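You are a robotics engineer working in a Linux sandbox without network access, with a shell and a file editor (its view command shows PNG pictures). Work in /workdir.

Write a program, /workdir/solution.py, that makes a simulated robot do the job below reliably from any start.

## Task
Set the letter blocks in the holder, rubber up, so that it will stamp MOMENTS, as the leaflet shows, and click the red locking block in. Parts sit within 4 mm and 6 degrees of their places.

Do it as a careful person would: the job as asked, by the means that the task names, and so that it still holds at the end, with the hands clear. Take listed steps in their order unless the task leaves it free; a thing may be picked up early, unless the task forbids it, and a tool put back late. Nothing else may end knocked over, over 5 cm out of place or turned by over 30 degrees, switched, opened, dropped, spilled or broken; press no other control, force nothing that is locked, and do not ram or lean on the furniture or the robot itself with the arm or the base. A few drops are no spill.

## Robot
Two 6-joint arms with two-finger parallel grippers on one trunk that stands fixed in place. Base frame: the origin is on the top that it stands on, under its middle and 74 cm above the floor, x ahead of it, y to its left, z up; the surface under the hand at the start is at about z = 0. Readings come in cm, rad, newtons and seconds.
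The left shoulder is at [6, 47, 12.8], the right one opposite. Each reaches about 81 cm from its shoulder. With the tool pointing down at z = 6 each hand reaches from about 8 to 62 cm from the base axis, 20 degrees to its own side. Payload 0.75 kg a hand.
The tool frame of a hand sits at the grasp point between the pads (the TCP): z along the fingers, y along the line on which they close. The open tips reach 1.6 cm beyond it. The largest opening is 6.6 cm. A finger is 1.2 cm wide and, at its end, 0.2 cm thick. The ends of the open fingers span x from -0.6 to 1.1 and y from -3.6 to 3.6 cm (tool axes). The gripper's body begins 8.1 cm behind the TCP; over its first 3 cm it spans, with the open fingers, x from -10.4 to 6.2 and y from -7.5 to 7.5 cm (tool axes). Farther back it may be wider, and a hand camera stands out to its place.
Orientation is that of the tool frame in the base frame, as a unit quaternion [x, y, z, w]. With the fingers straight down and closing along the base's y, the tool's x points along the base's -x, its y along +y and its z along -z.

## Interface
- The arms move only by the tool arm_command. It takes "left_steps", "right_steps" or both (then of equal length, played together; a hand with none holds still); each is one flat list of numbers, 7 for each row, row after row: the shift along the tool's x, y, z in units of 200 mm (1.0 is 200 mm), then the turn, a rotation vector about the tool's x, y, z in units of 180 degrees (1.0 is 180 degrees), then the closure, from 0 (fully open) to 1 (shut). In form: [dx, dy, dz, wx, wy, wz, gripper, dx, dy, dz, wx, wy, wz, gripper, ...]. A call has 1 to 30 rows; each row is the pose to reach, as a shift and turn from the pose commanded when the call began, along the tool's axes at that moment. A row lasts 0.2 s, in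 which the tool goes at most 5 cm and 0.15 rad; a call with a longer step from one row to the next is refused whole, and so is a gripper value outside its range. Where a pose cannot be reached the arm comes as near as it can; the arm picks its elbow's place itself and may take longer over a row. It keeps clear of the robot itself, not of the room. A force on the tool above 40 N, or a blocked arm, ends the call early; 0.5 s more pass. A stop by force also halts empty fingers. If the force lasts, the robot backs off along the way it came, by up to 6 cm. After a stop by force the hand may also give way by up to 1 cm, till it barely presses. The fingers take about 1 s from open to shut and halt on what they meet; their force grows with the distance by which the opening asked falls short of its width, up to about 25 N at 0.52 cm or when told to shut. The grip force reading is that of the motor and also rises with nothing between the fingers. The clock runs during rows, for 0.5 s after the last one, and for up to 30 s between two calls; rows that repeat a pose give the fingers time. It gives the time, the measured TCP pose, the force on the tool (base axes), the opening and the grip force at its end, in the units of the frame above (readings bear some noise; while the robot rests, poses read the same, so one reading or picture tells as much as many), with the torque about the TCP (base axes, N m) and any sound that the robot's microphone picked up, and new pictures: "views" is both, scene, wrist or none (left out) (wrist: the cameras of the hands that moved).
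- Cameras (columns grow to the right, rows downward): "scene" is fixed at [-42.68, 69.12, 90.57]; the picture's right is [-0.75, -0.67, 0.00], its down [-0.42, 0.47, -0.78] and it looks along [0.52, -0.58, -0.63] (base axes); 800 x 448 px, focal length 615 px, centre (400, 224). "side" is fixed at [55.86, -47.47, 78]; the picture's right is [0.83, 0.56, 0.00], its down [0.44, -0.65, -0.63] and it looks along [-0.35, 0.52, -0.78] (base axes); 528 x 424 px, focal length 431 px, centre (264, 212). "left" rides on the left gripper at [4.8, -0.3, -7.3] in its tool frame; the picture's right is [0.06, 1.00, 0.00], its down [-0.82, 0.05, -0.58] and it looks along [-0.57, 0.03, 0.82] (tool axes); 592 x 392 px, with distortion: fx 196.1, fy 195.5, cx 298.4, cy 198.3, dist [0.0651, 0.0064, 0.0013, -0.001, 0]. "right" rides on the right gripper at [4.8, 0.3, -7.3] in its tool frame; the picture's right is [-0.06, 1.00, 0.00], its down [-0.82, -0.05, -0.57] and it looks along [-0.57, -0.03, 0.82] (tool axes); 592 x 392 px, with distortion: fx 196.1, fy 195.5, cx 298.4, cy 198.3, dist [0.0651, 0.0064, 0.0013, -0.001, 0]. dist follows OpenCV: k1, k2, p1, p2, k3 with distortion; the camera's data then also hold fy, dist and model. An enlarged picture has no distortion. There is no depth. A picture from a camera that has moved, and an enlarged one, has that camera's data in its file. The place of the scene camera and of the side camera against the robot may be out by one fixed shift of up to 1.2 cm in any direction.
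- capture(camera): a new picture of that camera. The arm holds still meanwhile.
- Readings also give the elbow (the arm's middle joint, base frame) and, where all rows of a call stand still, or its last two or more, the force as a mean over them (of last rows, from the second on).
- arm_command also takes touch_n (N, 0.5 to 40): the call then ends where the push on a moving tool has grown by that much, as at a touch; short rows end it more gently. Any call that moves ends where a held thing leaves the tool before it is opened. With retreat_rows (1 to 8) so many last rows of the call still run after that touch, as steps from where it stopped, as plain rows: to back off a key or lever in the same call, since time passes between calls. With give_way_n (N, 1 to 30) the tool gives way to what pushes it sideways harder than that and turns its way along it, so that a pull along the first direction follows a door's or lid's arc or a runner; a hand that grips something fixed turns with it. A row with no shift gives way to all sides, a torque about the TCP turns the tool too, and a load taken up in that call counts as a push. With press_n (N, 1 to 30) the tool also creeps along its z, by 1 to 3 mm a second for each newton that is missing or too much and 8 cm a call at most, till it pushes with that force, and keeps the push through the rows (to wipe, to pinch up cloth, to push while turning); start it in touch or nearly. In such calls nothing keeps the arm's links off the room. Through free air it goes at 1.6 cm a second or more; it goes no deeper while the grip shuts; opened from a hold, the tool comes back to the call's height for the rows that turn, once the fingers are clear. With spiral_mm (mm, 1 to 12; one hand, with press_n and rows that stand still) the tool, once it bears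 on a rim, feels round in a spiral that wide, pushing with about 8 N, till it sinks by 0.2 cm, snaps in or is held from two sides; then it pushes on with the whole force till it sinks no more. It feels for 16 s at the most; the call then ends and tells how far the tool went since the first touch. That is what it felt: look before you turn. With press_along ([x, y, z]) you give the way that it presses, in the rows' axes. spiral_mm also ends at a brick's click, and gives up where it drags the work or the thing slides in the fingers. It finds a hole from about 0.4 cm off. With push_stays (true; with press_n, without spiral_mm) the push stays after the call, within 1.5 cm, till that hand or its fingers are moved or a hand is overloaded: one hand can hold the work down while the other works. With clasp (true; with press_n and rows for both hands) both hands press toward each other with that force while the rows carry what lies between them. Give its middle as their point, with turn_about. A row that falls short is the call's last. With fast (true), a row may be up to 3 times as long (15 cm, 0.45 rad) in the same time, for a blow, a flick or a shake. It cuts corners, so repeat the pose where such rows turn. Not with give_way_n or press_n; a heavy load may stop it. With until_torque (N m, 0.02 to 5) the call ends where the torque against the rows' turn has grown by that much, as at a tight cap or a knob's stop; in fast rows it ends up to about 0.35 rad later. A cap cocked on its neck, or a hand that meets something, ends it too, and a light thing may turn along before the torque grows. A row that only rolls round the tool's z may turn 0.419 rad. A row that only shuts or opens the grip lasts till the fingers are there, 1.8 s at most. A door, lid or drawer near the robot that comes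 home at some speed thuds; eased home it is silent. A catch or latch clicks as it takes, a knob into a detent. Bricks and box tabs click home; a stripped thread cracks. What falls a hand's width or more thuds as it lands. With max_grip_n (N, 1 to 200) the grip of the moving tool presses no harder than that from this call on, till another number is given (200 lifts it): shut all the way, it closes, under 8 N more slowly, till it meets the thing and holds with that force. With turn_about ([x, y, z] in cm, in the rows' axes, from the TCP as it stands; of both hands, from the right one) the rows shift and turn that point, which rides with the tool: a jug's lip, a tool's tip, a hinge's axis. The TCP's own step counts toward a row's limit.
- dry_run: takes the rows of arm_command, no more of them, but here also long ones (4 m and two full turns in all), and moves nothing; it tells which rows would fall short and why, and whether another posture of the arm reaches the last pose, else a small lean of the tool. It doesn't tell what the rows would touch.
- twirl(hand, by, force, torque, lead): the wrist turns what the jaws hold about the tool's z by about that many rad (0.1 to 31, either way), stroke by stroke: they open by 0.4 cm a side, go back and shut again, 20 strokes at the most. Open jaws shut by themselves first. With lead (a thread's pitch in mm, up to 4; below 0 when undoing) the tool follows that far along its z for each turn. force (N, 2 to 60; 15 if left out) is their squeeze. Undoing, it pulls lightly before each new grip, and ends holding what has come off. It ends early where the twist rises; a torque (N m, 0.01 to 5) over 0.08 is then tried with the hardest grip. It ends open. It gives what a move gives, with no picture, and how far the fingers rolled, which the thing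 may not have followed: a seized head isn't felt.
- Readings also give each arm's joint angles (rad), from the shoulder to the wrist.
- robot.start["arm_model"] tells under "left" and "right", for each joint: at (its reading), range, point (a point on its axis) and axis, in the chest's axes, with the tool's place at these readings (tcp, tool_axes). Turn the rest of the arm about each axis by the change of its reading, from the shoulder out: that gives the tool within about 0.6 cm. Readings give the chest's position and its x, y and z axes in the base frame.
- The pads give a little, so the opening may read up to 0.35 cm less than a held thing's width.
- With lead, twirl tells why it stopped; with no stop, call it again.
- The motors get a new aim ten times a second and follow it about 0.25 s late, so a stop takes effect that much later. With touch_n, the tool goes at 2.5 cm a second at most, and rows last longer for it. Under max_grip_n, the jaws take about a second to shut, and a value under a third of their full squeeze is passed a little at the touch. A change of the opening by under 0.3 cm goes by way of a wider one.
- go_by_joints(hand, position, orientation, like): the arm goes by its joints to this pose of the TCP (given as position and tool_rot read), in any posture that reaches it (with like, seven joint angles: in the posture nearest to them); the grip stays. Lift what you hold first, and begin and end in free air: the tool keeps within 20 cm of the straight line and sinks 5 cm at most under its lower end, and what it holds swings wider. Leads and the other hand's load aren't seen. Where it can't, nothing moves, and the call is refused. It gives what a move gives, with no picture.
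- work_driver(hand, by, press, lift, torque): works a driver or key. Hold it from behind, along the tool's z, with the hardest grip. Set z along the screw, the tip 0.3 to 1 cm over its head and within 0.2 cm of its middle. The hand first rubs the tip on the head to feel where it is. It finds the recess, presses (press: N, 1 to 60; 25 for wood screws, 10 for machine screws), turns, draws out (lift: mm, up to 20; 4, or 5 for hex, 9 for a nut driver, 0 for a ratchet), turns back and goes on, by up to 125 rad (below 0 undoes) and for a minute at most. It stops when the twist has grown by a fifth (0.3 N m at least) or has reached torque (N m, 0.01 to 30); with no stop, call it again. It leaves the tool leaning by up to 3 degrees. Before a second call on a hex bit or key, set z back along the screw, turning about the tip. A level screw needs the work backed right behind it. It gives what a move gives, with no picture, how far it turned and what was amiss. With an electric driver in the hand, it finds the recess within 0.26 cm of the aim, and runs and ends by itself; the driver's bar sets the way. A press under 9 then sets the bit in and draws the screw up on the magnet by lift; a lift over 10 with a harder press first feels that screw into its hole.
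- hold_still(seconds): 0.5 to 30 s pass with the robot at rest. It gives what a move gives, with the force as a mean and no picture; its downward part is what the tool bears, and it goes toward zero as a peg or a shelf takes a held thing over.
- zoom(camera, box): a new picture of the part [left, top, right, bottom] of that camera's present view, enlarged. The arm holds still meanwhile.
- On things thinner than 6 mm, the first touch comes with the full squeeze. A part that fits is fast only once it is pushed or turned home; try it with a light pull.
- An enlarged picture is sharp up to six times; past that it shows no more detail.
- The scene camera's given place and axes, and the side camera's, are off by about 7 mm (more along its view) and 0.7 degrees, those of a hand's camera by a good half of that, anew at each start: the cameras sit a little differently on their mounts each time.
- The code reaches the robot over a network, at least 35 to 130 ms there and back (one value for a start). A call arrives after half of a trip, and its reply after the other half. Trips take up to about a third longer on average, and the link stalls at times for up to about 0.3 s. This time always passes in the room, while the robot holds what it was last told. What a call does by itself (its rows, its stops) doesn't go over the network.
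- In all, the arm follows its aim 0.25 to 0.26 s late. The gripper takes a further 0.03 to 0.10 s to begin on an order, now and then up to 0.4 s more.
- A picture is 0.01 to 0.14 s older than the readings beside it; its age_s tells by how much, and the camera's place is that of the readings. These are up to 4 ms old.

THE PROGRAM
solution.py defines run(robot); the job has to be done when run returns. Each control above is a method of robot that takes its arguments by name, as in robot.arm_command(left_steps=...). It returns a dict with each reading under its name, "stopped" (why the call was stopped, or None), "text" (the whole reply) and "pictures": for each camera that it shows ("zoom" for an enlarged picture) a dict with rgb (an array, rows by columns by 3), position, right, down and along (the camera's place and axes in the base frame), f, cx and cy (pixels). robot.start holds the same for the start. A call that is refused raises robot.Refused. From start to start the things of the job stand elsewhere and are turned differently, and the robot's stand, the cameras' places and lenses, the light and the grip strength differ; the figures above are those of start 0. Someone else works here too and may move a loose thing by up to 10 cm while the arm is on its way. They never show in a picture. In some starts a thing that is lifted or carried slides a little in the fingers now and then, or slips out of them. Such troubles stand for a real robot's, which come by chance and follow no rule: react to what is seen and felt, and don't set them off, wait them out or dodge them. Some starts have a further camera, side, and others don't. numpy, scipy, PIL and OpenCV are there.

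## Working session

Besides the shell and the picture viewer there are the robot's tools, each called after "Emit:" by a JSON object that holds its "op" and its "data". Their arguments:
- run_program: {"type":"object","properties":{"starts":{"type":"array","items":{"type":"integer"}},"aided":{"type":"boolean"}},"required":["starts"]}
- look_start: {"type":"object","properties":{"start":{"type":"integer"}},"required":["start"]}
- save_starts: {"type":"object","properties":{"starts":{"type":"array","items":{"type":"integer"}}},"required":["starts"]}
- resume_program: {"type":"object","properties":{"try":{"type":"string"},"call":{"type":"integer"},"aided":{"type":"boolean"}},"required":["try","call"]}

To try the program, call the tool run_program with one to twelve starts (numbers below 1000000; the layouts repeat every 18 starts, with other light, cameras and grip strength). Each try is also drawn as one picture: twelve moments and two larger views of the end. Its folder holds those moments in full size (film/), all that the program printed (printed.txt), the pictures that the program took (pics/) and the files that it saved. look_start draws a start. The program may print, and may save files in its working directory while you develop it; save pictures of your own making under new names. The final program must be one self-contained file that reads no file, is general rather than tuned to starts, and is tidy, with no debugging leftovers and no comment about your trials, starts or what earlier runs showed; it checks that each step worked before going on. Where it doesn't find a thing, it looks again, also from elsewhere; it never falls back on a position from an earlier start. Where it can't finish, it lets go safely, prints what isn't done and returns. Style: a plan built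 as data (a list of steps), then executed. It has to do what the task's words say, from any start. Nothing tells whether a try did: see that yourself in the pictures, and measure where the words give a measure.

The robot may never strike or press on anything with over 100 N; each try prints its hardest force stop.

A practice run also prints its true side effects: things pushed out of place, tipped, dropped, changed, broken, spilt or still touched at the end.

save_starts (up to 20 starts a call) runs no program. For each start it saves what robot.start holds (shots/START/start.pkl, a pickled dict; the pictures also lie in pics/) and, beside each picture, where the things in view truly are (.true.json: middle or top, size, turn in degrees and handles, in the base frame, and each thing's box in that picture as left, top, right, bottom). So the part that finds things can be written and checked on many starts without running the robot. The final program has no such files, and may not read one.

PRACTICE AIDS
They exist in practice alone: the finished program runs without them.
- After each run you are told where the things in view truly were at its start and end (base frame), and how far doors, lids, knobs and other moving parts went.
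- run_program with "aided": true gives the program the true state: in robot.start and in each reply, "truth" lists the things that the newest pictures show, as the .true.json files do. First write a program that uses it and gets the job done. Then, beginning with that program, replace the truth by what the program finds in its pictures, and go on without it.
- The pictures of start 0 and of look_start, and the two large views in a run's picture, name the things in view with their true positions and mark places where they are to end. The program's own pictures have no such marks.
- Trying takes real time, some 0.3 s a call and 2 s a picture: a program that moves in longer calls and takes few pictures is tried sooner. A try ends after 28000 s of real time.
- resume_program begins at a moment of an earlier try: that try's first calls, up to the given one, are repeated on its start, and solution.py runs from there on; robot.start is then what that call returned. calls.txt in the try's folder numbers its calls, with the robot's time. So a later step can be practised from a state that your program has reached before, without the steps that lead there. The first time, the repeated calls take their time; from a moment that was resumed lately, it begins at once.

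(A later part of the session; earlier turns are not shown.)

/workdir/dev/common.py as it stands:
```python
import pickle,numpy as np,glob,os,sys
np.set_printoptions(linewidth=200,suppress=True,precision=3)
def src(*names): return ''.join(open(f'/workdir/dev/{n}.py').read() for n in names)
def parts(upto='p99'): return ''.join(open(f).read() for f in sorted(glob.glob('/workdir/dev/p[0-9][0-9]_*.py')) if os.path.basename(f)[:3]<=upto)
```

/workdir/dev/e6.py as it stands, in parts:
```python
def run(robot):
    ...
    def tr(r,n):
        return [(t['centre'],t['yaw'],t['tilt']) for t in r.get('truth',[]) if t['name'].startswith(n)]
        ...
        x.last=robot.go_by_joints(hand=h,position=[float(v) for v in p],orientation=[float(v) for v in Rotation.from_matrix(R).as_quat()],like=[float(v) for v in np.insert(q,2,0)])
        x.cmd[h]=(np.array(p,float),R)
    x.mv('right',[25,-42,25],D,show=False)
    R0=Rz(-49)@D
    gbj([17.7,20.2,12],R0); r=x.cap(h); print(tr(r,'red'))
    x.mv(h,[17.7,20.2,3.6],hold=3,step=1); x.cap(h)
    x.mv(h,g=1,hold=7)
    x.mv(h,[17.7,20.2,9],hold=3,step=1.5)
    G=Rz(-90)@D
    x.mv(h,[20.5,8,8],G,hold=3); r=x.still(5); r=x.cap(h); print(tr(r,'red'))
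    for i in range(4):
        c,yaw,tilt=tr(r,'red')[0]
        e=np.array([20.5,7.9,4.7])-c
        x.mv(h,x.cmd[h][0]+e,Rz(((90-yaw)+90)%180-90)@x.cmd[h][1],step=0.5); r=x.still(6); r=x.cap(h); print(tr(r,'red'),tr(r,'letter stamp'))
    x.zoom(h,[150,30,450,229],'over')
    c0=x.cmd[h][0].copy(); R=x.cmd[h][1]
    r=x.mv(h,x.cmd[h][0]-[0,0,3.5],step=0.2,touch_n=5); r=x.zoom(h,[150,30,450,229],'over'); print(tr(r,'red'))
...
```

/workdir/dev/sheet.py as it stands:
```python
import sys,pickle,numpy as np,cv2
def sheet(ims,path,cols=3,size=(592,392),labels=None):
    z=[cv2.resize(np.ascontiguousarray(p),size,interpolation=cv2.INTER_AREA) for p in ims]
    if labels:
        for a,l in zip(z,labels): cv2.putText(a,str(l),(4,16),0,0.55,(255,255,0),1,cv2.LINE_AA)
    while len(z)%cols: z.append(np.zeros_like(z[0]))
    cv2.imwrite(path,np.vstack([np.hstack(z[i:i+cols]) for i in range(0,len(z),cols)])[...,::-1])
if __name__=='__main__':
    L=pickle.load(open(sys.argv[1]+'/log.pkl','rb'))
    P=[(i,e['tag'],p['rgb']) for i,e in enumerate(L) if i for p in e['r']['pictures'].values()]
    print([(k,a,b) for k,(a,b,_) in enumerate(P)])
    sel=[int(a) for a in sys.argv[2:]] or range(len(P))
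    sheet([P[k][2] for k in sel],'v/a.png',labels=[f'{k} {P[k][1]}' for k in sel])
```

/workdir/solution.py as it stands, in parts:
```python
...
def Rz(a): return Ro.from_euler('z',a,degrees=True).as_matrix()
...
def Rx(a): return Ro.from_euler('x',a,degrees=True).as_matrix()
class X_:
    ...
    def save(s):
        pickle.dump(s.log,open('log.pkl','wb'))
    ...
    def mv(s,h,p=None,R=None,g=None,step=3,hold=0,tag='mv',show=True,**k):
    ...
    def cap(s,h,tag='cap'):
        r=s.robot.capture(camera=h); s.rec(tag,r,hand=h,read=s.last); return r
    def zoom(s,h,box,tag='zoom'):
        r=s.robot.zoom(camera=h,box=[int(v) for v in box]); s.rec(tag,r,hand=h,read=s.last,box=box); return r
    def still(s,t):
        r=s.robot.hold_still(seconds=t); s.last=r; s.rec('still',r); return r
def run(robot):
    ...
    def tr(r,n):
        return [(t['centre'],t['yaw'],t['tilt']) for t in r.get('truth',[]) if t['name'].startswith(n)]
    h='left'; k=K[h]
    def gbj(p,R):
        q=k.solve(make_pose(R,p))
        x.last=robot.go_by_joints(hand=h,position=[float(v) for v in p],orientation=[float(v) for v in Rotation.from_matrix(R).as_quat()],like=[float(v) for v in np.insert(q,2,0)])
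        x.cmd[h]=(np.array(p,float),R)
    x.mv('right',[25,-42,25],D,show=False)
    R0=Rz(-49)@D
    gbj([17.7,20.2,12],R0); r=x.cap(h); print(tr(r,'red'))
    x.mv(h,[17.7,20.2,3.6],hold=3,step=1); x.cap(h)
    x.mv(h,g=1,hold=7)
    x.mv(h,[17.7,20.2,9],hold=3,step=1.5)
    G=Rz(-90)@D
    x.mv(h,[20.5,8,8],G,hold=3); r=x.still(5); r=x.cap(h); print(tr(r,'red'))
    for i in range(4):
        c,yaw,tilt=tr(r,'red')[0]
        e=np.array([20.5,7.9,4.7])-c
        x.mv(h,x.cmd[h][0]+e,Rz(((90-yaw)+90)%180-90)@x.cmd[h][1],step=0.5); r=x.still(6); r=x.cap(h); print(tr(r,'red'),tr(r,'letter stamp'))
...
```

View /workdir/v/a.png

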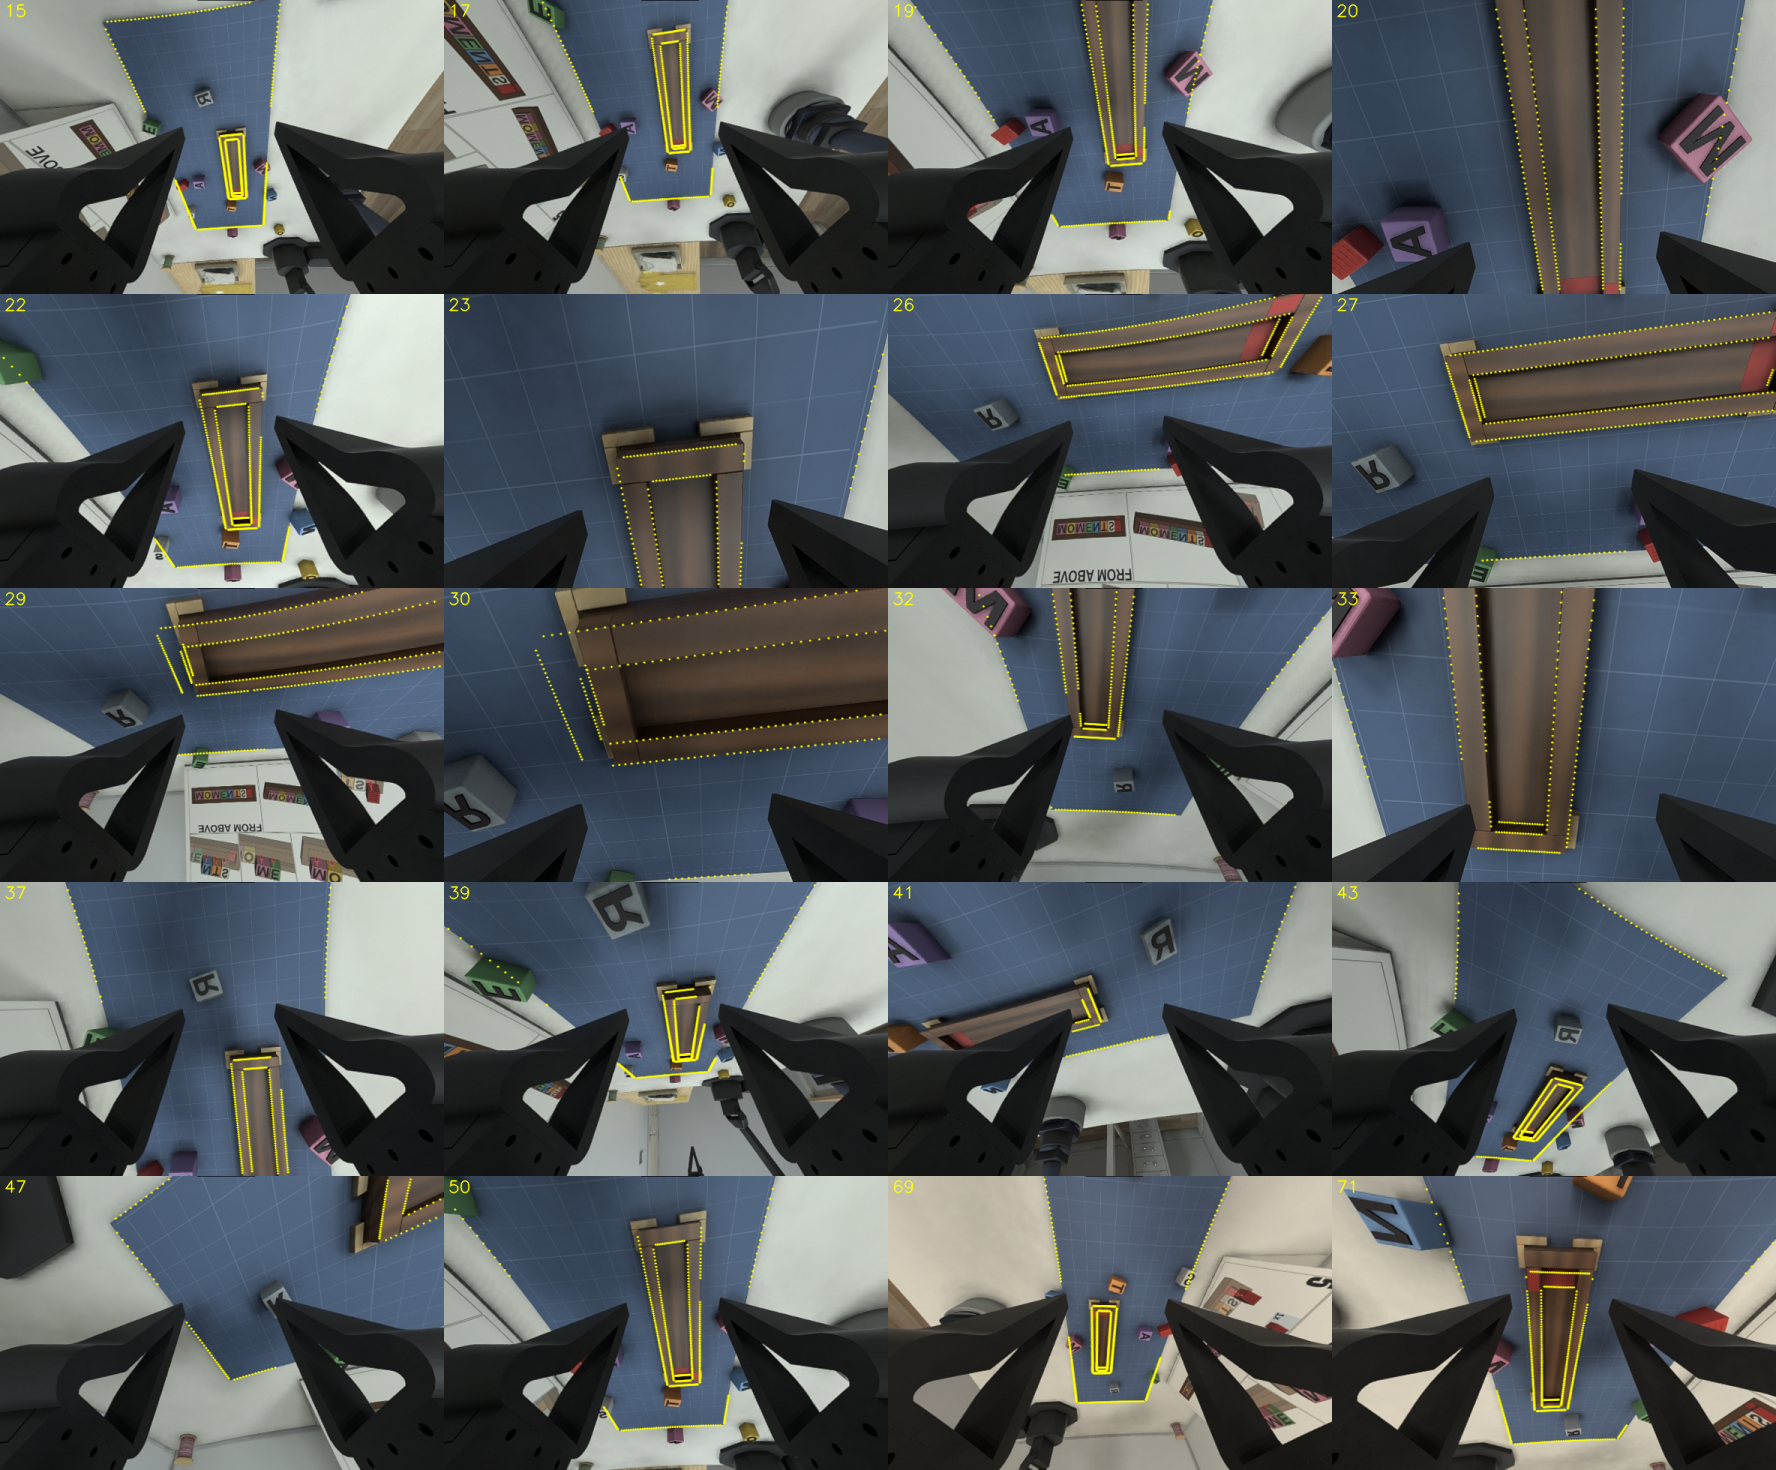

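```bash
cd /workdir; python dev/sheet.py runs/008_start9 7 8 9 11 13 14; python - <<'E'
import cv2,numpy as np
ims=[cv2.imread(f'/workdir/runs/002_start0/pics/{n}_zoom.png') for n in('003','004','006','009','011','013')]
ims=[cv2.resize(i,(592,392)) for i in ims]
cv2.imwrite('/workdir/v/b.png',np.vstack([np.hstack(ims[:3]),np.hstack(ims[3:])]))
E
```

```text
[(0, 2, 'cap'), (1, 4, 'cap'), (2, 9, 'cap'), (3, 12, 'cap'), (4, 15, 'cap'), (5, 18, 'cap'), (6, 21, 'cap'), (7, 22, 'over'), (8, 24, 'over'), (9, 26, 'over'), (10, 28, 'over'), (11, 30, 'over'), (12, 32, 'over'), (13, 34, 'over'), (14, 36, 'over')]
```

View /workdir/v/a.png

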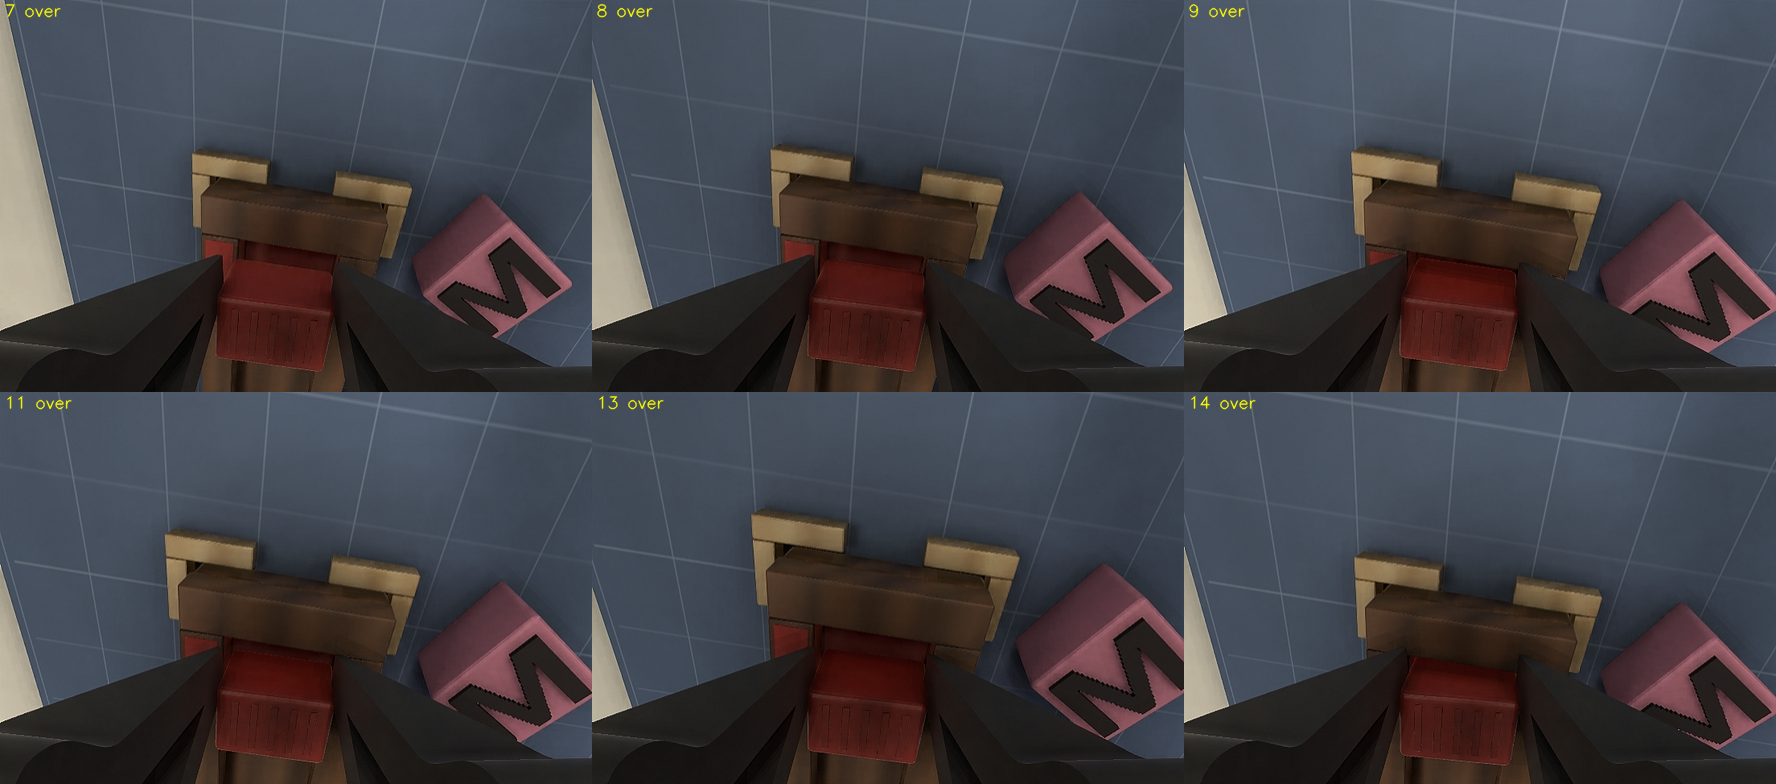

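View /workdir/v/b.png

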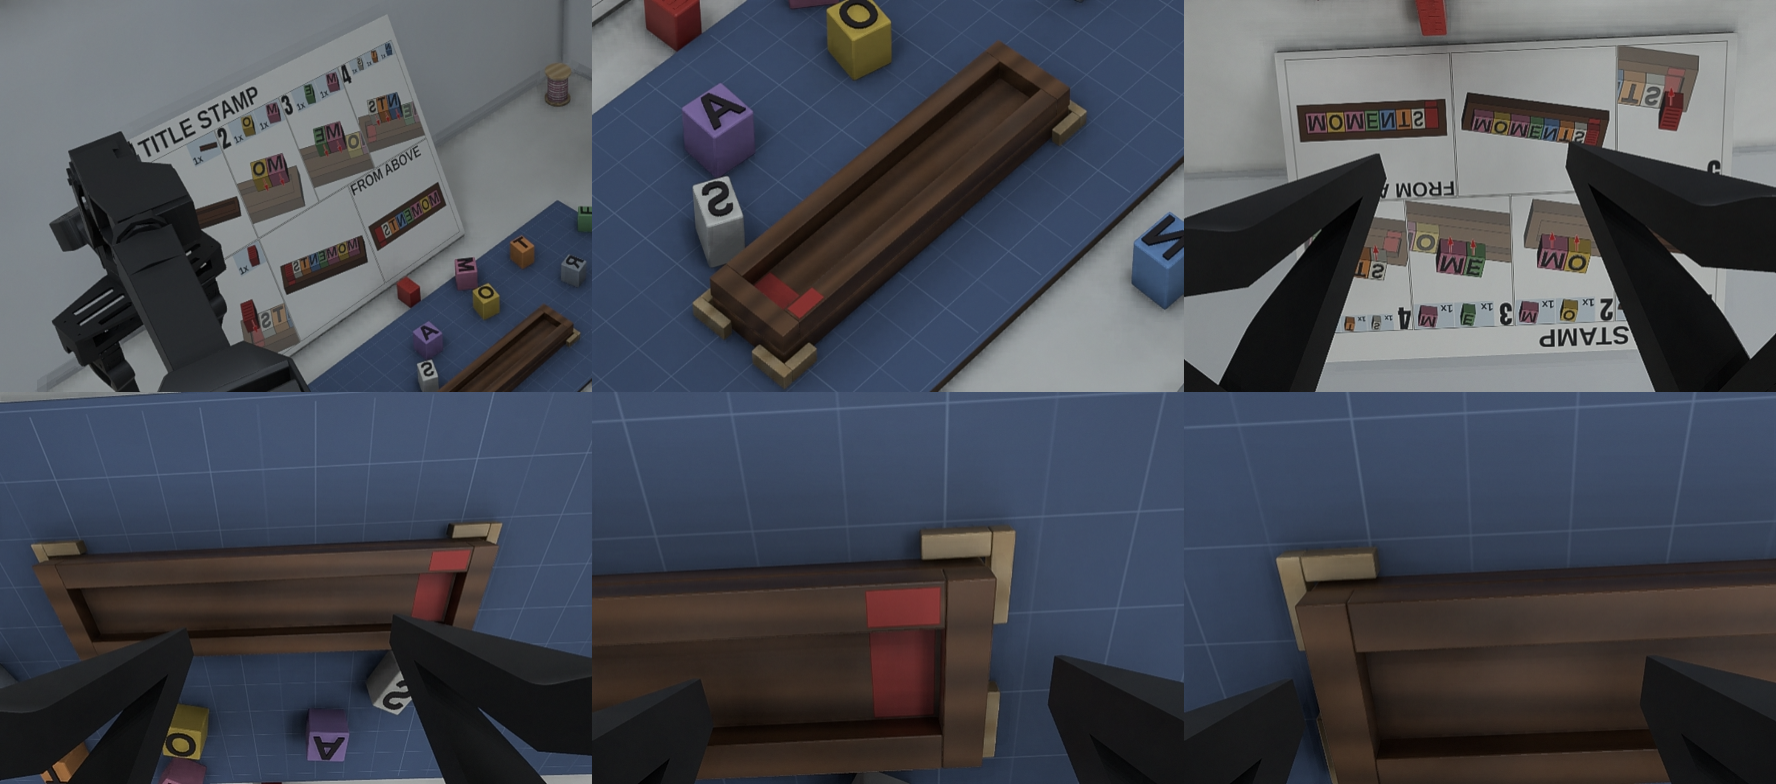

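```bash
cd /workdir; python - <<'E'
s=open('dev/e6.py').read()
s=s[:s.index("    G=Rz(-90)@D")]+'''    G=Rx(-3)@Rz(-90)@D
    x.mv(h,[20.5,8,8],G,hold=3); r=x.still(5); r=x.cap(h); print(tr(r,'red'))
    for i in range(4):
        c,yaw,tilt=tr(r,'red')[0]
        e=np.array([20.4,7.9,4.5])-c
        x.mv(h,x.cmd[h][0]+e,Rz(((90-yaw)+90)%180-90)@x.cmd[h][1],step=0.5); r=x.still(6); r=x.cap(h); print(tr(r,'red'),tr(r,'letter stamp'))
    def look(): 
        r=x.cap('scene'); print('      ',tr(r,'red'),tr(r,'letter stamp'))
    def look(): 
        r=x.zoom(h,[150,30,450,229],'over'); print('      ',tr(r,'red'),tr(r,'letter stamp'))
    for i in range(12):
        x.mv(h,x.cmd[h][0]+[0,0.08*(i>2),-0.35],hold=3); look()
    r=x.mv(h,x.cmd[h][0]+[0,-0.5,2.5],step=0.5); look()
    r=x.mv(h,x.cmd[h][0]+[0,0,1],step=0.5); look()
    r=x.mv(h,x.cmd[h][0]+[0,0,1],step=0.5); look()
    r=x.mv(h,x.cmd[h][0]+[0,0,1],step=0.5); look()
    x.save()
'''
open('dev/e7.py','w').write(s)
E
cd dev; python -c "
from common import *
open('../solution.py','w').write(src('p00_head','p10_geom','p20_kin','xl','e7'))"
```

```text
(no output)
```

Emit:
{"op": "run_program", "data": {"starts": [9], "aided": true}}

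```text
start 9: the program ran to its end; ended at 73 s after 54 calls; force stops 1, the hardest at 42 N; side effects: set lock is still touched; picture: runs/009_start9/film.png
truly, at the start (base frame, cm): pink letter block middle [24.6, -36.7, 1.4], turned -96.0 degrees; yellow letter block middle [14.5, 29.4, 2.0], turned 8.0 degrees; pink letter block middle [26.8, 9.1, 2.0], turned 59.0 degrees; green letter block middle [39.7, -13.4, 1.8], turned 136.0 degrees; blue letter block middle [16.2, 37.5, 1.4], turned 140.0 degrees; orange letter block middle [36.0, -23.4, 2.0], turned 164.0 degrees; white letter block middle [28.6, 17.7, 2.0], turned 113.0 degrees; red locking block middle [17.7, 20.2, 1.9], turned -49.0 degrees; purple letter block middle [31.0, 2.5, 2.0], turned -95.0 degrees; letter stamp holder middle [20.5, -1.0, 1.8], turned -90.0 degrees; blue project board middle [25.0, -1.0, 0.7], turned -90.0 degrees; grey letter block middle [25.0, -21.0, 2.0], turned -78.0 degrees; title stamp leaflet middle [53.1, -4.8, 13.3], turned -89.0 degrees
truly, at the end (base frame, cm): pink letter block middle [24.6, -36.7, 1.4], turned -96.0 degrees; yellow letter block middle [14.5, 29.4, 2.0], turned 8.0 degrees; pink letter block middle [26.8, 9.1, 2.0], turned 59.0 degrees; green letter block middle [39.7, -13.4, 1.8], turned 136.0 degrees; blue letter block middle [16.2, 37.5, 1.4], turned 140.0 degrees; orange letter block middle [36.0, -23.4, 2.0], turned 164.0 degrees; white letter block middle [28.6, 17.7, 2.0], turned 113.0 degrees; red locking block middle [20.3, 7.3, 7.7], turned -90.0 degrees; letter stamp holder middle [20.5, -1.1, 1.8], turned -90.0 degrees; blue project board middle [25.0, -1.0, 0.7], turned -90.0 degrees; purple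 letter block middle [31.0, 2.5, 2.0], turned -95.0 degrees; grey letter block middle [25.0, -21.0, 2.0], turned -78.0 degrees; title stamp leaflet middle [53.1, -4.8, 13.3], turned -89.0 degrees; pink twine spool middle [57.5, -55.0, 2.5], turned 90.0 degrees
.48] rot [-0.65 -0.27 -0.21] F [-0.5, -0.1, 15.7] gap 2.92 28.5 stop None
       [([20.6, 7.8, 3.1], -90.0, 8)] [([20.5, -1.0, 1.7], -90.0, 0)]
mv left t 62.3 cmd [20.9  8.8  3.8] err [-0.11 -0.45  0.83] rot [-1.05 -0.35 -0.29] F [-1.6, 0.8, 20.9] gap 2.92 28.0 stop None
       [([20.6, 7.7, 3.1], -90.0, 8)] [([20.5, -1.0, 1.7], -90.0, 0)]
mv left t 63.7 cmd [20.9   8.88  3.45] err [-0.12 -0.64  1.15] rot [-1.54 -0.5  -0.2 ] F [-1.4, 0.2, 23.4] gap 2.92 28.0 stop None
       [([20.6, 7.6, 3.1], -89.0, 8)] [([20.5, -1.1, 1.7], -90.0, 0)]
mv left t 65.2 cmd [20.9   8.96  3.1 ] err [-0.12 -0.83  1.36] rot [-2.03 -0.67 -0.52] F [-2.2, 1.5, 25.7] gap 2.91 28.1 stop None
       [([20.6, 7.5, 3.1], -89.0, 9)] [([20.6, -1.1, 1.7], -90.0, 0)]
mv left t 66.7 cmd [20.9   9.04  2.75] err [-0.1  -0.99  1.69] rot [-2.27 -0.75 -0.52] F [-4.0, 3.4, 34.1] gap 2.91 28.2 stop None
       [([20.7, 7.5, 3.1], -89.0, 10)] [([20.6, -1.1, 1.7], -90.0, 0)]
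mv left t 67.8 cmd [20.9   9.12  2.4 ] err [-0.1  -1.09  2.06] rot [-2.36 -0.83 -0.6 ] F [-0.8, 0.0, 3.4] gap 2.91 27.6 stop stopped in row 3 (left hand): the force on the tool passed its limit at 42 N (the readings are from after the stop); the commanded pose is now the measured one
    >> ['stops so far: 1, the hardest at 42 N', 'stopped in row 3 (left hand): the force on the tool passed its limit at 42 N (the readings are from after the stop); the commanded pose is now the measured one']
       [([20.7, 7.5, 3.1], -89.0, 10)] [([20.6, -1.1, 1.8], -90.0, 0)]
mv left t 69.7 cmd [20.8   7.53  6.96] err [-0.05  0.33 -0.97] rot [1.06 0.73 0.22] F [-1.1, -1.2, -3.0] gap 2.91 28.3 stop None
    >> ['stops so far: 1, the hardest at 42 N']
       [([20.5, 7.3, 4.7], -89.0, 10)] [([20.5, -1.1, 1.8], -90.0, 0)]
mv left t 70.8 cmd [20.8   7.53  7.96] err [-0.06  0.32 -0.97] rot [1.06 0.73 0.22] F [0.8, 1.0, -3.2] gap 2.91 28.5 stop None
    >> ['stops so far: 1, the hardest at 42 N']
       [([20.4, 7.2, 5.7], -89.0, 10)] [([20.5, -1.1, 1.8], -90.0, 0)]
mv left t 72.0 cmd [20.8   7.53  8.96] err [-0.1   0.37 -0.86] rot [1.07 0.72 0.06] F [-0.4, 1.7, -3.6] gap 2.91 28.0 stop None
    >> ['stops so far: 1, the hardest at 42 N']
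       [([20.3, 7.3, 6.8], -90.0, 10)] [([20.5, -1.1, 1.8], -90.0, 0)]
mv left t 73.1 cmd [20.8   7.53  9.96] err [-0.08  0.34 -0.99] rot [1.07 0.72 0.06] F [0.1, 0.1, -2.8] gap 2.91 27.6 stop None
    >> ['stops so far: 1, the hardest at 42 N']
       [([20.3, 7.3, 7.7], -90.0, 10)] [([20.5, -1.1, 1.8], -90.0, 0)]
```

```bash
cd /workdir; cat runs/009_start9/printed.txt | cut -c1-200
```

```text
[([17.7, 20.2, 1.9], -49.0, 0)]
mv left t 7.7 cmd [17.7 20.2  3.6] err [-0.16  0.21  0.1 ] rot [0.25 0.27 0.33] F [0.8, 0.2, 1.6] gap 6.62 0.1 stop None
mv left t 10.5 cmd [17.7 20.2  3.6] err [-0.14  0.16  0.02] rot [0.15 0.06 0.23] F [0.0, -0.9, 6.4] gap 2.94 28.0 stop None
mv left t 12.5 cmd [17.7 20.2  9. ] err [-0.24  0.51 -0.86] rot [1.72 0.73 0.07] F [0.2, 0.1, -2.5] gap 2.93 28.1 stop None
mv left t 14.9 cmd [20.5  8.   8. ] err [-0.05  0.44 -0.7 ] rot [0.89 0.33 0.15] F [-1.4, 3.1, -0.9] gap 2.93 28.4 stop None
[([20.1, 7.8, 5.8], -89.0, 7)]
mv left t 21.8 cmd [20.8  8.1  6.7] err [-0.07  0.02 -0.25] rot [0.41 0.14 0.1 ] F [0.2, -0.4, 1.2] gap 2.93 28.1 stop None
[([20.4, 7.7, 4.7], -90.0, 7)] [([20.5, -1.0, 1.8], -90.0, 0)]
mv left t 29.2 cmd [20.8  8.3  6.5] err [-0.09 -0.01 -0.34] rot [0.57 0.13 0.02] F [0.1, -1.2, 1.5] gap 2.93 27.8 stop None
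[([20.3, 7.8, 4.5], -90.0, 7)] [([20.5, -1.0, 1.8], -90.0, 0)]
mv left t 36.6 cmd [20.9  8.4  6.5] err [-0.17 -0.   -0.48] rot [0.81 0.05 0.03] F [-0.1, -2.1, 1.0] gap 2.92 28.0 stop None
[([20.4, 7.9, 4.4], -90.0, 7)] [([20.5, -1.0, 1.8], -90.0, 0)]
mv left t 44.0 cmd [20.9  8.4  6.6] err [-0.18  0.11 -0.66] rot [0.98 0.21 0.02] F [0.0, -1.5, 0.1] gap 2.92 28.1 stop None
[([20.4, 8.0, 4.3], -90.0, 7)] [([20.5, -1.0, 1.8], -90.0, 0)]
mv left t 52.0 cmd [20.9   8.4   6.25] err [-0.16  0.1  -0.35] rot [0.81 0.05 0.03] F [1.3, -0.8, 1.1] gap 2.92 28.0 stop None
       [([20.4, 7.9, 4.3], -90.0, 7)] [([20.5, -1.0, 1.8], -90.0, 0)]
mv left t 53.5 cmd [20.9  8.4  5.9] err [-0.13  0.02 -0.18] rot [ 0.41 -0.03  0.11] F [0.1, -0.7, 1.5] gap 2.92 28.0 stop None
       [([20.5, 7.9, 4.1], -90.0, 7)] [([20.5, -1.0, 1.8], -90.0, 0)]
mv left t 55.0 cmd [20.9   8.4   5.55] err [-0.13  0.03 -0.13] rot [0.49 0.05 0.03] F [0.2, -0.5, 2.4] gap 2.92 28.2 stop None
       [([20.5, 7.9, 3.9], -89.0, 7)] [([20.5, -1.0, 1.8], -90.0, 0)]
mv left t 56.4 cmd [20.9   8.48  5.2 ] err [-0.12  0.05 -0.21] rot [0.49 0.05 0.03] F [0.1, -0.8, 1.7] gap 2.92 28.3 stop None
       [([20.5, 8.0, 3.4], -89.0, 7)] [([20.5, -1.0, 1.8], -90.0, 0)]
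mv left t 57.9 cmd [20.9   8.56  4.85] err [-0.1  -0.   -0.16] rot [ 0.41 -0.03  0.03] F [0.4, -1.1, 5.0] gap 2.92 28.0 stop None
       [([20.5, 8.0, 3.1], -89.0, 7)] [([20.5, -1.0, 1.8], -90.0, 0)]
mv left t 59.4 cmd [20.9   8.64  4.5 ] err [-0.1  -0.16  0.14] rot [-0.   -0.27 -0.13] F [-0.1, -1.1, 12.5] gap 2.92 28.1 stop None
       [([20.6, 7.9, 3.1], -89.0, 7)] [([20.5, -1.0, 1.7], -90.0, 0)]
mv left t 60.8 cmd [20.9   8.72  4.15] err [-0.12 -0.29  0.48] rot [-0.65 -0.27 -0.21] F [-0.5, -0.1, 15.7] gap 2.92 28.5 stop None
       [([20.6, 7.8, 3.1], -90.0, 8)] [([20.5, -1.0, 1.7], -90.0, 0)]
mv left t 62.3 cmd [20.9  8.8  3.8] err [-0.11 -0.45  0.83] rot [-1.05 -0.35 -0.29] F [-1.6, 0.8, 20.9] gap 2.92 28.0 stop None
       [([20.6, 7.7, 3.1], -90.0, 8)] [([20.5, -1.0, 1.7], -90.0, 0)]
mv left t 63.7 cmd [20.9   8.88  3.45] err [-0.12 -0.64  1.15] rot [-1.54 -0.5  -0.2 ] F [-1.4, 0.2, 23.4] gap 2.92 28.0 stop None
       [([20.6, 7.6, 3.1], -89.0, 8)] [([20.5, -1.1, 1.7], -90.0, 0)]
mv left t 65.2 cmd [20.9   8.96  3.1 ] err [-0.12 -0.83  1.36] rot [-2.03 -0.67 -0.52] F [-2.2, 1.5, 25.7] gap 2.91 28.1 stop None
       [([20.6, 7.5, 3.1], -89.0, 9)] [([20.6, -1.1, 1.7], -90.0, 0)]
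mv left t 66.7 cmd [20.9   9.04  2.75] err [-0.1  -0.99  1.69] rot [-2.27 -0.75 -0.52] F [-4.0, 3.4, 34.1] gap 2.91 28.2 stop None
       [([20.7, 7.5, 3.1], -89.0, 10)] [([20.6, -1.1, 1.7], -90.0, 0)]
mv left t 67.8 cmd [20.9   9.12  2.4 ] err [-0.1  -1.09  2.06] rot [-2.36 -0.83 -0.6 ] F [-0.8, 0.0, 3.4] gap 2.91 27.6 stop stopped in row 3 (left hand): the force on the tool passed its limit at 42 
    >> ['stops so far: 1, the hardest at 42 N', 'stopped in row 3 (left hand): the force on the tool passed its limit at 42 N (the readings are from after the stop); the commanded pose is now the meas
       [([20.7, 7.5, 3.1], -89.0, 10)] [([20.6, -1.1, 1.8], -90.0, 0)]
mv left t 69.7 cmd [20.8   7.53  6.96] err [-0.05  0.33 -0.97] rot [1.06 0.73 0.22] F [-1.1, -1.2, -3.0] gap 2.91 28.3 stop None
    >> ['stops so far: 1, the hardest at 42 N']
       [([20.5, 7.3, 4.7], -89.0, 10)] [([20.5, -1.1, 1.8], -90.0, 0)]
mv left t 70.8 cmd [20.8   7.53  7.96] err [-0.06  0.32 -0.97] rot [1.06 0.73 0.22] F [0.8, 1.0, -3.2] gap 2.91 28.5 stop None
    >> ['stops so far: 1, the hardest at 42 N']
       [([20.4, 7.2, 5.7], -89.0, 10)] [([20.5, -1.1, 1.8], -90.0, 0)]
mv left t 72.0 cmd [20.8   7.53  8.96] err [-0.1   0.37 -0.86] rot [1.07 0.72 0.06] F [-0.4, 1.7, -3.6] gap 2.91 28.0 stop None
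    >> ['stops so far: 1, the hardest at 42 N']
       [([20.3, 7.3, 6.8], -90.0, 10)] [([20.5, -1.1, 1.8], -90.0, 0)]
mv left t 73.1 cmd [20.8   7.53  9.96] err [-0.08  0.34 -0.99] rot [1.07 0.72 0.06] F [0.1, 0.1, -2.8] gap 2.91 27.6 stop None
    >> ['stops so far: 1, the hardest at 42 N']
       [([20.3, 7.3, 7.7], -90.0, 10)] [([20.5, -1.1, 1.8], -90.0, 0)]
```

```bash
cd /workdir; python - <<'E'
s=open('dev/e7.py').read()
s=s.replace("Rx(-3)@","Rx(4)@").replace("[17.7,20.2,3.6]","[17.7,20.2,4.0]")
s=s[:s.index("    for i in range(12):")]+'''    for i in range(8):
        x.mv(h,x.cmd[h][0]+[0,0.08*(i>2),-0.35],hold=3); look()
    x.mv(h,x.cmd[h][0]+[0,0,0.6],hold=3); look()
    x.mv(h,g=0.3,hold=5); look()
    x.mv(h,x.cmd[h][0]+[0,0,4],hold=3); look()
    x.mv(h,g=0.85,hold=5); look()
    x.mv(h,x.cmd[h][0]+[0,0,-4],step=0.2,touch_n=4); look()
    for i in range(6):
        x.mv(h,x.cmd[h][0]+[0,0.08,-0.3],hold=3); look()
    r=x.mv(h,x.cmd[h][0]+[0,-0.5,4],step=0.5); look()
    x.save()
'''
open('dev/e8.py','w').write(s)
E
cd dev; python -c "
from common import *
open('../solution.py','w').write(src('p00_head','p10_geom','p20_kin','xl','e8'))"
```

```text
(no output)
```

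Emit:
{"op": "run_program", "data": {"starts": [9], "aided": true}}

```text
start 9: the program crashed; ended at 21 s after 11 calls; force stops 0; side effects: none; picture: runs/010_start9/film.png
truly, at the start (base frame, cm): pink letter block middle [24.6, -36.7, 1.4], turned -96.0 degrees; yellow letter block middle [14.5, 29.4, 2.0], turned 8.0 degrees; pink letter block middle [26.8, 9.1, 2.0], turned 59.0 degrees; green letter block middle [39.7, -13.4, 1.8], turned 136.0 degrees; blue letter block middle [16.2, 37.5, 1.4], turned 140.0 degrees; orange letter block middle [36.0, -23.4, 2.0], turned 164.0 degrees; white letter block middle [28.6, 17.7, 2.0], turned 113.0 degrees; red locking block middle [17.7, 20.2, 1.9], turned -49.0 degrees; purple letter block middle [31.0, 2.5, 2.0], turned -95.0 degrees; letter stamp holder middle [20.5, -1.0, 1.8], turned -90.0 degrees; blue project board middle [25.0, -1.0, 0.7], turned -90.0 degrees; grey letter block middle [25.0, -21.0, 2.0], turned -78.0 degrees; title stamp leaflet middle [53.1, -4.8, 13.3], turned -89.0 degrees
truly, at the end (base frame, cm): pink letter block middle [24.6, -36.7, 1.4], turned -96.0 degrees; yellow letter block middle [14.5, 29.4, 2.0], turned 8.0 degrees; pink letter block middle [26.8, 9.1, 2.0], turned 59.0 degrees; green letter block middle [39.7, -13.4, 1.8], turned 136.0 degrees; blue letter block middle [16.2, 37.5, 1.4], turned 140.0 degrees; orange letter block middle [36.0, -23.4, 2.0], turned 164.0 degrees; white letter block middle [28.6, 17.7, 2.0], turned 113.0 degrees; red locking block middle [15.2, 24.9, 1.9], turned -31.0 degrees; letter stamp holder middle [20.5, -1.0, 1.8], turned -90.0 degrees; blue project board middle [25.0, -1.0, 0.7], turned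 -90.0 degrees; purple letter block middle [31.0, 2.5, 2.0], turned -95.0 degrees; grey letter block middle [25.0, -21.0, 2.0], turned -78.0 degrees; title stamp leaflet middle [53.1, -4.8, 13.3], turned -89.0 degrees; pink twine spool middle [57.5, -55.0, 2.5], turned 90.0 degrees
[([17.7, 20.2, 1.9], -49.0, 0)]
mv left t 7.7 cmd [17.7 20.2  4. ] err [-0.12  0.17  0.04] rot [0.25 0.27 0.33] F [0.9, 0.1, 1.5] gap 6.62 0.1 stop None
mv left t 10.7 cmd [17.7 20.2  4. ] err [-0.15  0.22 -0.06] rot [0.41 0.07 0.23] F [0.5, -0.4, 2.3] gap 0.02 19.9 stop None
mv left t 12.7 cmd [17.7 20.2  9. ] err [-0.24  0.5  -0.85] rot [ 1.52  0.57 -0.18] F [-0.8, 0.6, -3.3] gap 0.02 19.8 stop None
mv left t 15.1 cmd [20.5  8.   8. ] err [-0.06  0.45 -0.66] rot [0.7  0.48 0.26] F [-1.7, 4.1, -1.1] gap 0.02 20.2 stop None
[([15.2, 24.9, 1.9], -31.0, 0)]
Traceback (most recent call last):
  File "solution.py", line 200, in run
    x.mv(h,x.cmd[h][0]+e,Rz(((90-yaw)+90)%180-90)@x.cmd[h][1],step=0.5); r=x.still(6); r=x.cap(h); print(tr(r,'red'),tr(r,'letter stamp'))
    ~~~~^^^^^^^^^^^^^^^^^^^^^^^^^^^^^^^^^^^^^^^^^^^^^^^^^^^^^^^^^^^^^^^
  File "solution.py", line 164, in mv
    r=s.robot.arm_command(**{h+'_steps':s.rows(h,p,R,s.g[h],step,hold)},**k)
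Refused: steps must be a list of 7 to 210 entries
```

```bash
cd /workdir; tail -n +12 runs/010_start9/printed.txt | cut -c1-200
```

```text
  File "solution.py", line 200, in run
    x.mv(h,x.cmd[h][0]+e,Rz(((90-yaw)+90)%180-90)@x.cmd[h][1],step=0.5); r=x.still(6); r=x.cap(h); print(tr(r,'red'),tr(r,'letter stamp'))
    ~~~~^^^^^^^^^^^^^^^^^^^^^^^^^^^^^^^^^^^^^^^^^^^^^^^^^^^^^^^^^^^^^^^
  File "solution.py", line 164, in mv
    r=s.robot.arm_command(**{h+'_steps':s.rows(h,p,R,s.g[h],step,hold)},**k)
           ~~~~~~~~~~~~^^
Refused: steps must be a list of 7 to 210 entries
```

```bash
cd /workdir; ls runs/010_start9/pics; python - <<'E'
import cv2,numpy as np,glob
fs=sorted(glob.glob('/workdir/runs/010_start9/pics/*left.png'))[1:4]
cv2.imwrite('/workdir/v/a.png',np.hstack([cv2.imread(f) for f in fs]))
E
```

```text
000_left.json
000_left.png
000_right.json
000_right.png
000_scene.json
000_scene.png
000_side.json
000_side.png
003_left.json
003_left.png
006_left.json
006_left.png
013_left.json
013_left.png
```

View /workdir/v/a.png

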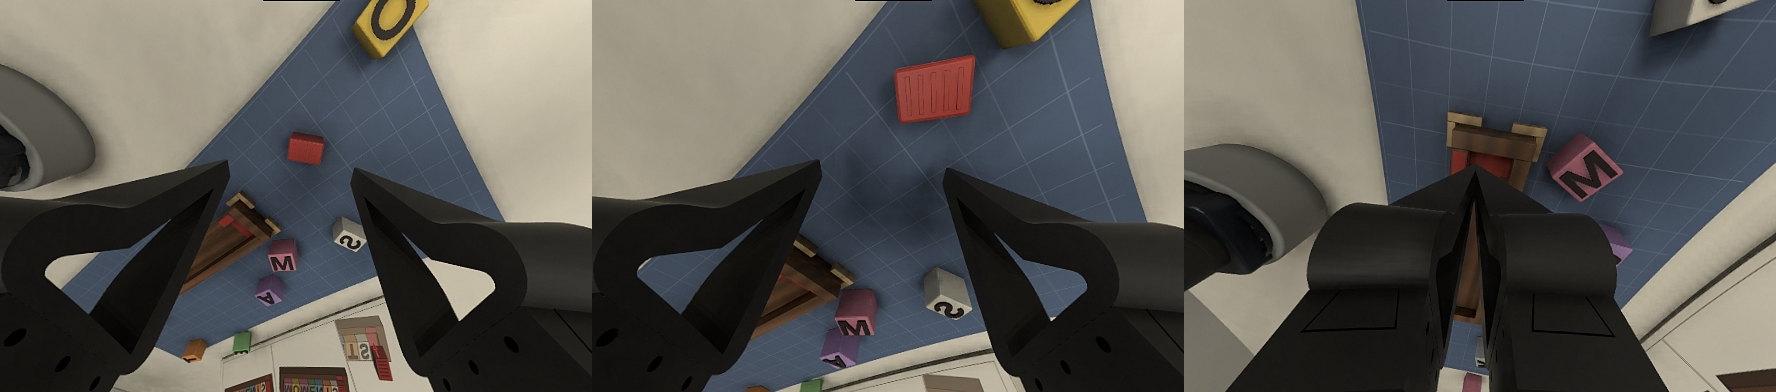

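```bash
cd /workdir; python - <<'E'
s=open('dev/e8.py').read()
a=s.index("    R0=Rz(-49)@D"); b=s.index("    G=Rx(4)")
s=s[:a]+'''    gbj([17.7,20.2,12],Rz(-49)@D); r=x.cap(h)
    for i in range(3):
        c,yaw,_=tr(r,'red')[0]
        x.mv(h,[c[0],c[1],9],Rz(yaw)@D,hold=3); x.mv(h,[c[0],c[1],4.0],hold=3,step=1); r=x.cap(h)
        if tr(r,'red')[0][0]==c: break
        x.mv(h,[c[0],c[1],10])
    x.mv(h,g=1,hold=7)
    x.mv(h,[c[0],c[1],9],hold=3,step=1.5)
'''+s[b:]
open('dev/e8.py','w').write(s)
E
cd dev; python -c "
from common import *
open('../solution.py','w').write(src('p00_head','p10_geom','p20_kin','xl','e8'))"
```

```text
(no output)
```

Emit:
{"op": "run_program", "data": {"starts": [9], "aided": true}}

```text
start 9: the program ran to its end; ended at 86 s after 63 calls; force stops 0; side effects: none; picture: runs/011_start9/film.png
truly, at the start (base frame, cm): pink letter block middle [24.6, -36.7, 1.4], turned -96.0 degrees; yellow letter block middle [14.5, 29.4, 2.0], turned 8.0 degrees; pink letter block middle [26.8, 9.1, 2.0], turned 59.0 degrees; green letter block middle [39.7, -13.4, 1.8], turned 136.0 degrees; blue letter block middle [16.2, 37.5, 1.4], turned 140.0 degrees; orange letter block middle [36.0, -23.4, 2.0], turned 164.0 degrees; white letter block middle [28.6, 17.7, 2.0], turned 113.0 degrees; red locking block middle [17.7, 20.2, 1.9], turned -49.0 degrees; purple letter block middle [31.0, 2.5, 2.0], turned -95.0 degrees; letter stamp holder middle [20.5, -1.0, 1.8], turned -90.0 degrees; blue project board middle [25.0, -1.0, 0.7], turned -90.0 degrees; grey letter block middle [25.0, -21.0, 2.0], turned -78.0 degrees; title stamp leaflet middle [53.1, -4.8, 13.3], turned -89.0 degrees
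truly, at the end (base frame, cm): pink letter block middle [24.6, -36.7, 1.4], turned -96.0 degrees; yellow letter block middle [14.5, 29.4, 2.0], turned 8.0 degrees; pink letter block middle [26.8, 9.1, 2.0], turned 59.0 degrees; green letter block middle [39.7, -13.4, 1.8], turned 136.0 degrees; blue letter block middle [16.2, 37.5, 1.4], turned 140.0 degrees; orange letter block middle [36.0, -23.4, 2.0], turned 164.0 degrees; white letter block middle [28.6, 17.7, 2.0], turned 113.0 degrees; red locking block middle [20.6, 8.1, 3.2], turned -90.0 degrees; letter stamp holder middle [20.5, -1.1, 1.8], turned -90.0 degrees; blue project board middle [25.0, -1.0, 0.7], turned -90.0 degrees; purple letter block middle [31.0, 2.5, 2.0], turned -95.0 degrees; grey letter block middle [25.0, -21.0, 2.0], turned -78.0 degrees; title stamp leaflet middle [53.1, -4.8, 13.3], turned -89.0 degrees; pink twine spool middle [57.5, -55.0, 2.5], turned 90.0 degrees
66.9 cmd [21.1  8.2  4.8] err [-0.09  0.02 -0.27] rot [ 0.21  0.04 -0.29] F [0.0, -1.4, 3.2] gap 4.61 0.0 stop None
       [([20.6, 7.8, 3.1], -90.0, 0)] [([20.5, -1.0, 1.8], -90.0, 0)]
mv left t 68.6 cmd [21.1  8.2  8.8] err [-0.21  0.46 -1.45] rot [ 2.25  0.75 -0.27] F [0.5, -0.4, -1.7] gap 4.61 0.1 stop None
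       [([20.6, 7.8, 3.1], -90.0, 0)] [([20.5, -1.0, 1.8], -90.0, 0)]
mv left t 70.8 cmd [21.1  8.2  8.8] err [-0.16  0.43 -1.38] rot [ 2.25  0.75 -0.27] F [-0.7, 0.1, -2.3] gap 1.03 0.0 stop None
       [([20.6, 7.8, 3.1], -90.0, 0)] [([20.5, -1.0, 1.8], -90.0, 0)]
mv left t 75.0 cmd [21.1  8.2  4.8] err [0.   0.1  0.94] rot [ 0.46  0.28 -0.21] F [-0.3, -0.2, 0.2] gap 1.03 0.0 stop stopped in row 17 (left hand): the force on the tool changed by as much as was asked; the commanded pose now lies on the row's line, as far along as the tool got
    >> ["stopped in row 17 (left hand): the force on the tool changed by as much as was asked; the commanded pose now lies on the row's line, as far along as the tool got"]
       [([20.6, 7.8, 3.1], -90.0, 2)] [([20.5, -1.0, 1.8], -90.0, 0)]
mv left t 76.5 cmd [21.1   8.38  5.44] err [ 0.02 -0.04  0.29] rot [ 0.16 -0.   -0.  ] F [-0.3, -0.1, 2.1] gap 1.03 0.0 stop None
       [([20.6, 7.8, 3.1], -90.0, 3)] [([20.5, -1.0, 1.8], -90.0, 0)]
mv left t 77.9 cmd [21.1   8.46  5.14] err [ 0.01 -0.11  0.53] rot [ 0.08 -0.08 -0.  ] F [0.5, -2.7, 9.3] gap 1.01 0.0 stop None
       [([20.6, 7.8, 3.1], -90.0, 3)] [([20.5, -1.0, 1.7], -90.0, 0)]
mv left t 79.4 cmd [21.1   8.54  4.84] err [ 0.   -0.17  0.82] rot [-0.25 -0.24 -0.01] F [0.4, -1.8, 10.7] gap 1.01 0.0 stop None
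       [([20.6, 7.8, 3.1], -90.0, 4)] [([20.5, -1.0, 1.7], -90.0, 0)]
mv left t 80.8 cmd [21.1   8.62  4.54] err [ 0.   -0.25  1.11] rot [-0.65 -0.32 -0.01] F [0.5, -1.5, 14.8] gap 1.0 0.1 stop None
       [([20.6, 7.8, 3.1], -90.0, 5)] [([20.5, -1.0, 1.7], -90.0, 0)]
mv left t 82.3 cmd [21.1   8.7   4.24] err [-0.01 -0.3   1.38] rot [-0.98 -0.48 -0.02] F [-0.1, -0.4, 17.1] gap 1.0 0.0 stop None
       [([20.6, 7.7, 3.1], -90.0, 7)] [([20.5, -1.0, 1.7], -90.0, 0)]
mv left t 83.8 cmd [21.1   8.78  3.94] err [ 0.01 -0.35  1.65] rot [-1.22 -0.55 -0.02] F [-0.2, 3.4, 21.8] gap 0.97 0.0 stop None
       [([20.6, 7.7, 3.1], -90.0, 13)] [([20.5, -1.1, 1.7], -90.0, 0)]
mv left t 86.2 cmd [21.1   8.28  7.94] err [-0.01  0.67 -0.86] rot [1.71 0.38 0.25] F [0.1, 0.2, -1.8] gap 1.03 0.0 stop None
       [([20.6, 8.1, 3.2], -90.0, 37)] [([20.5, -1.1, 1.8], -90.0, 0)]
```

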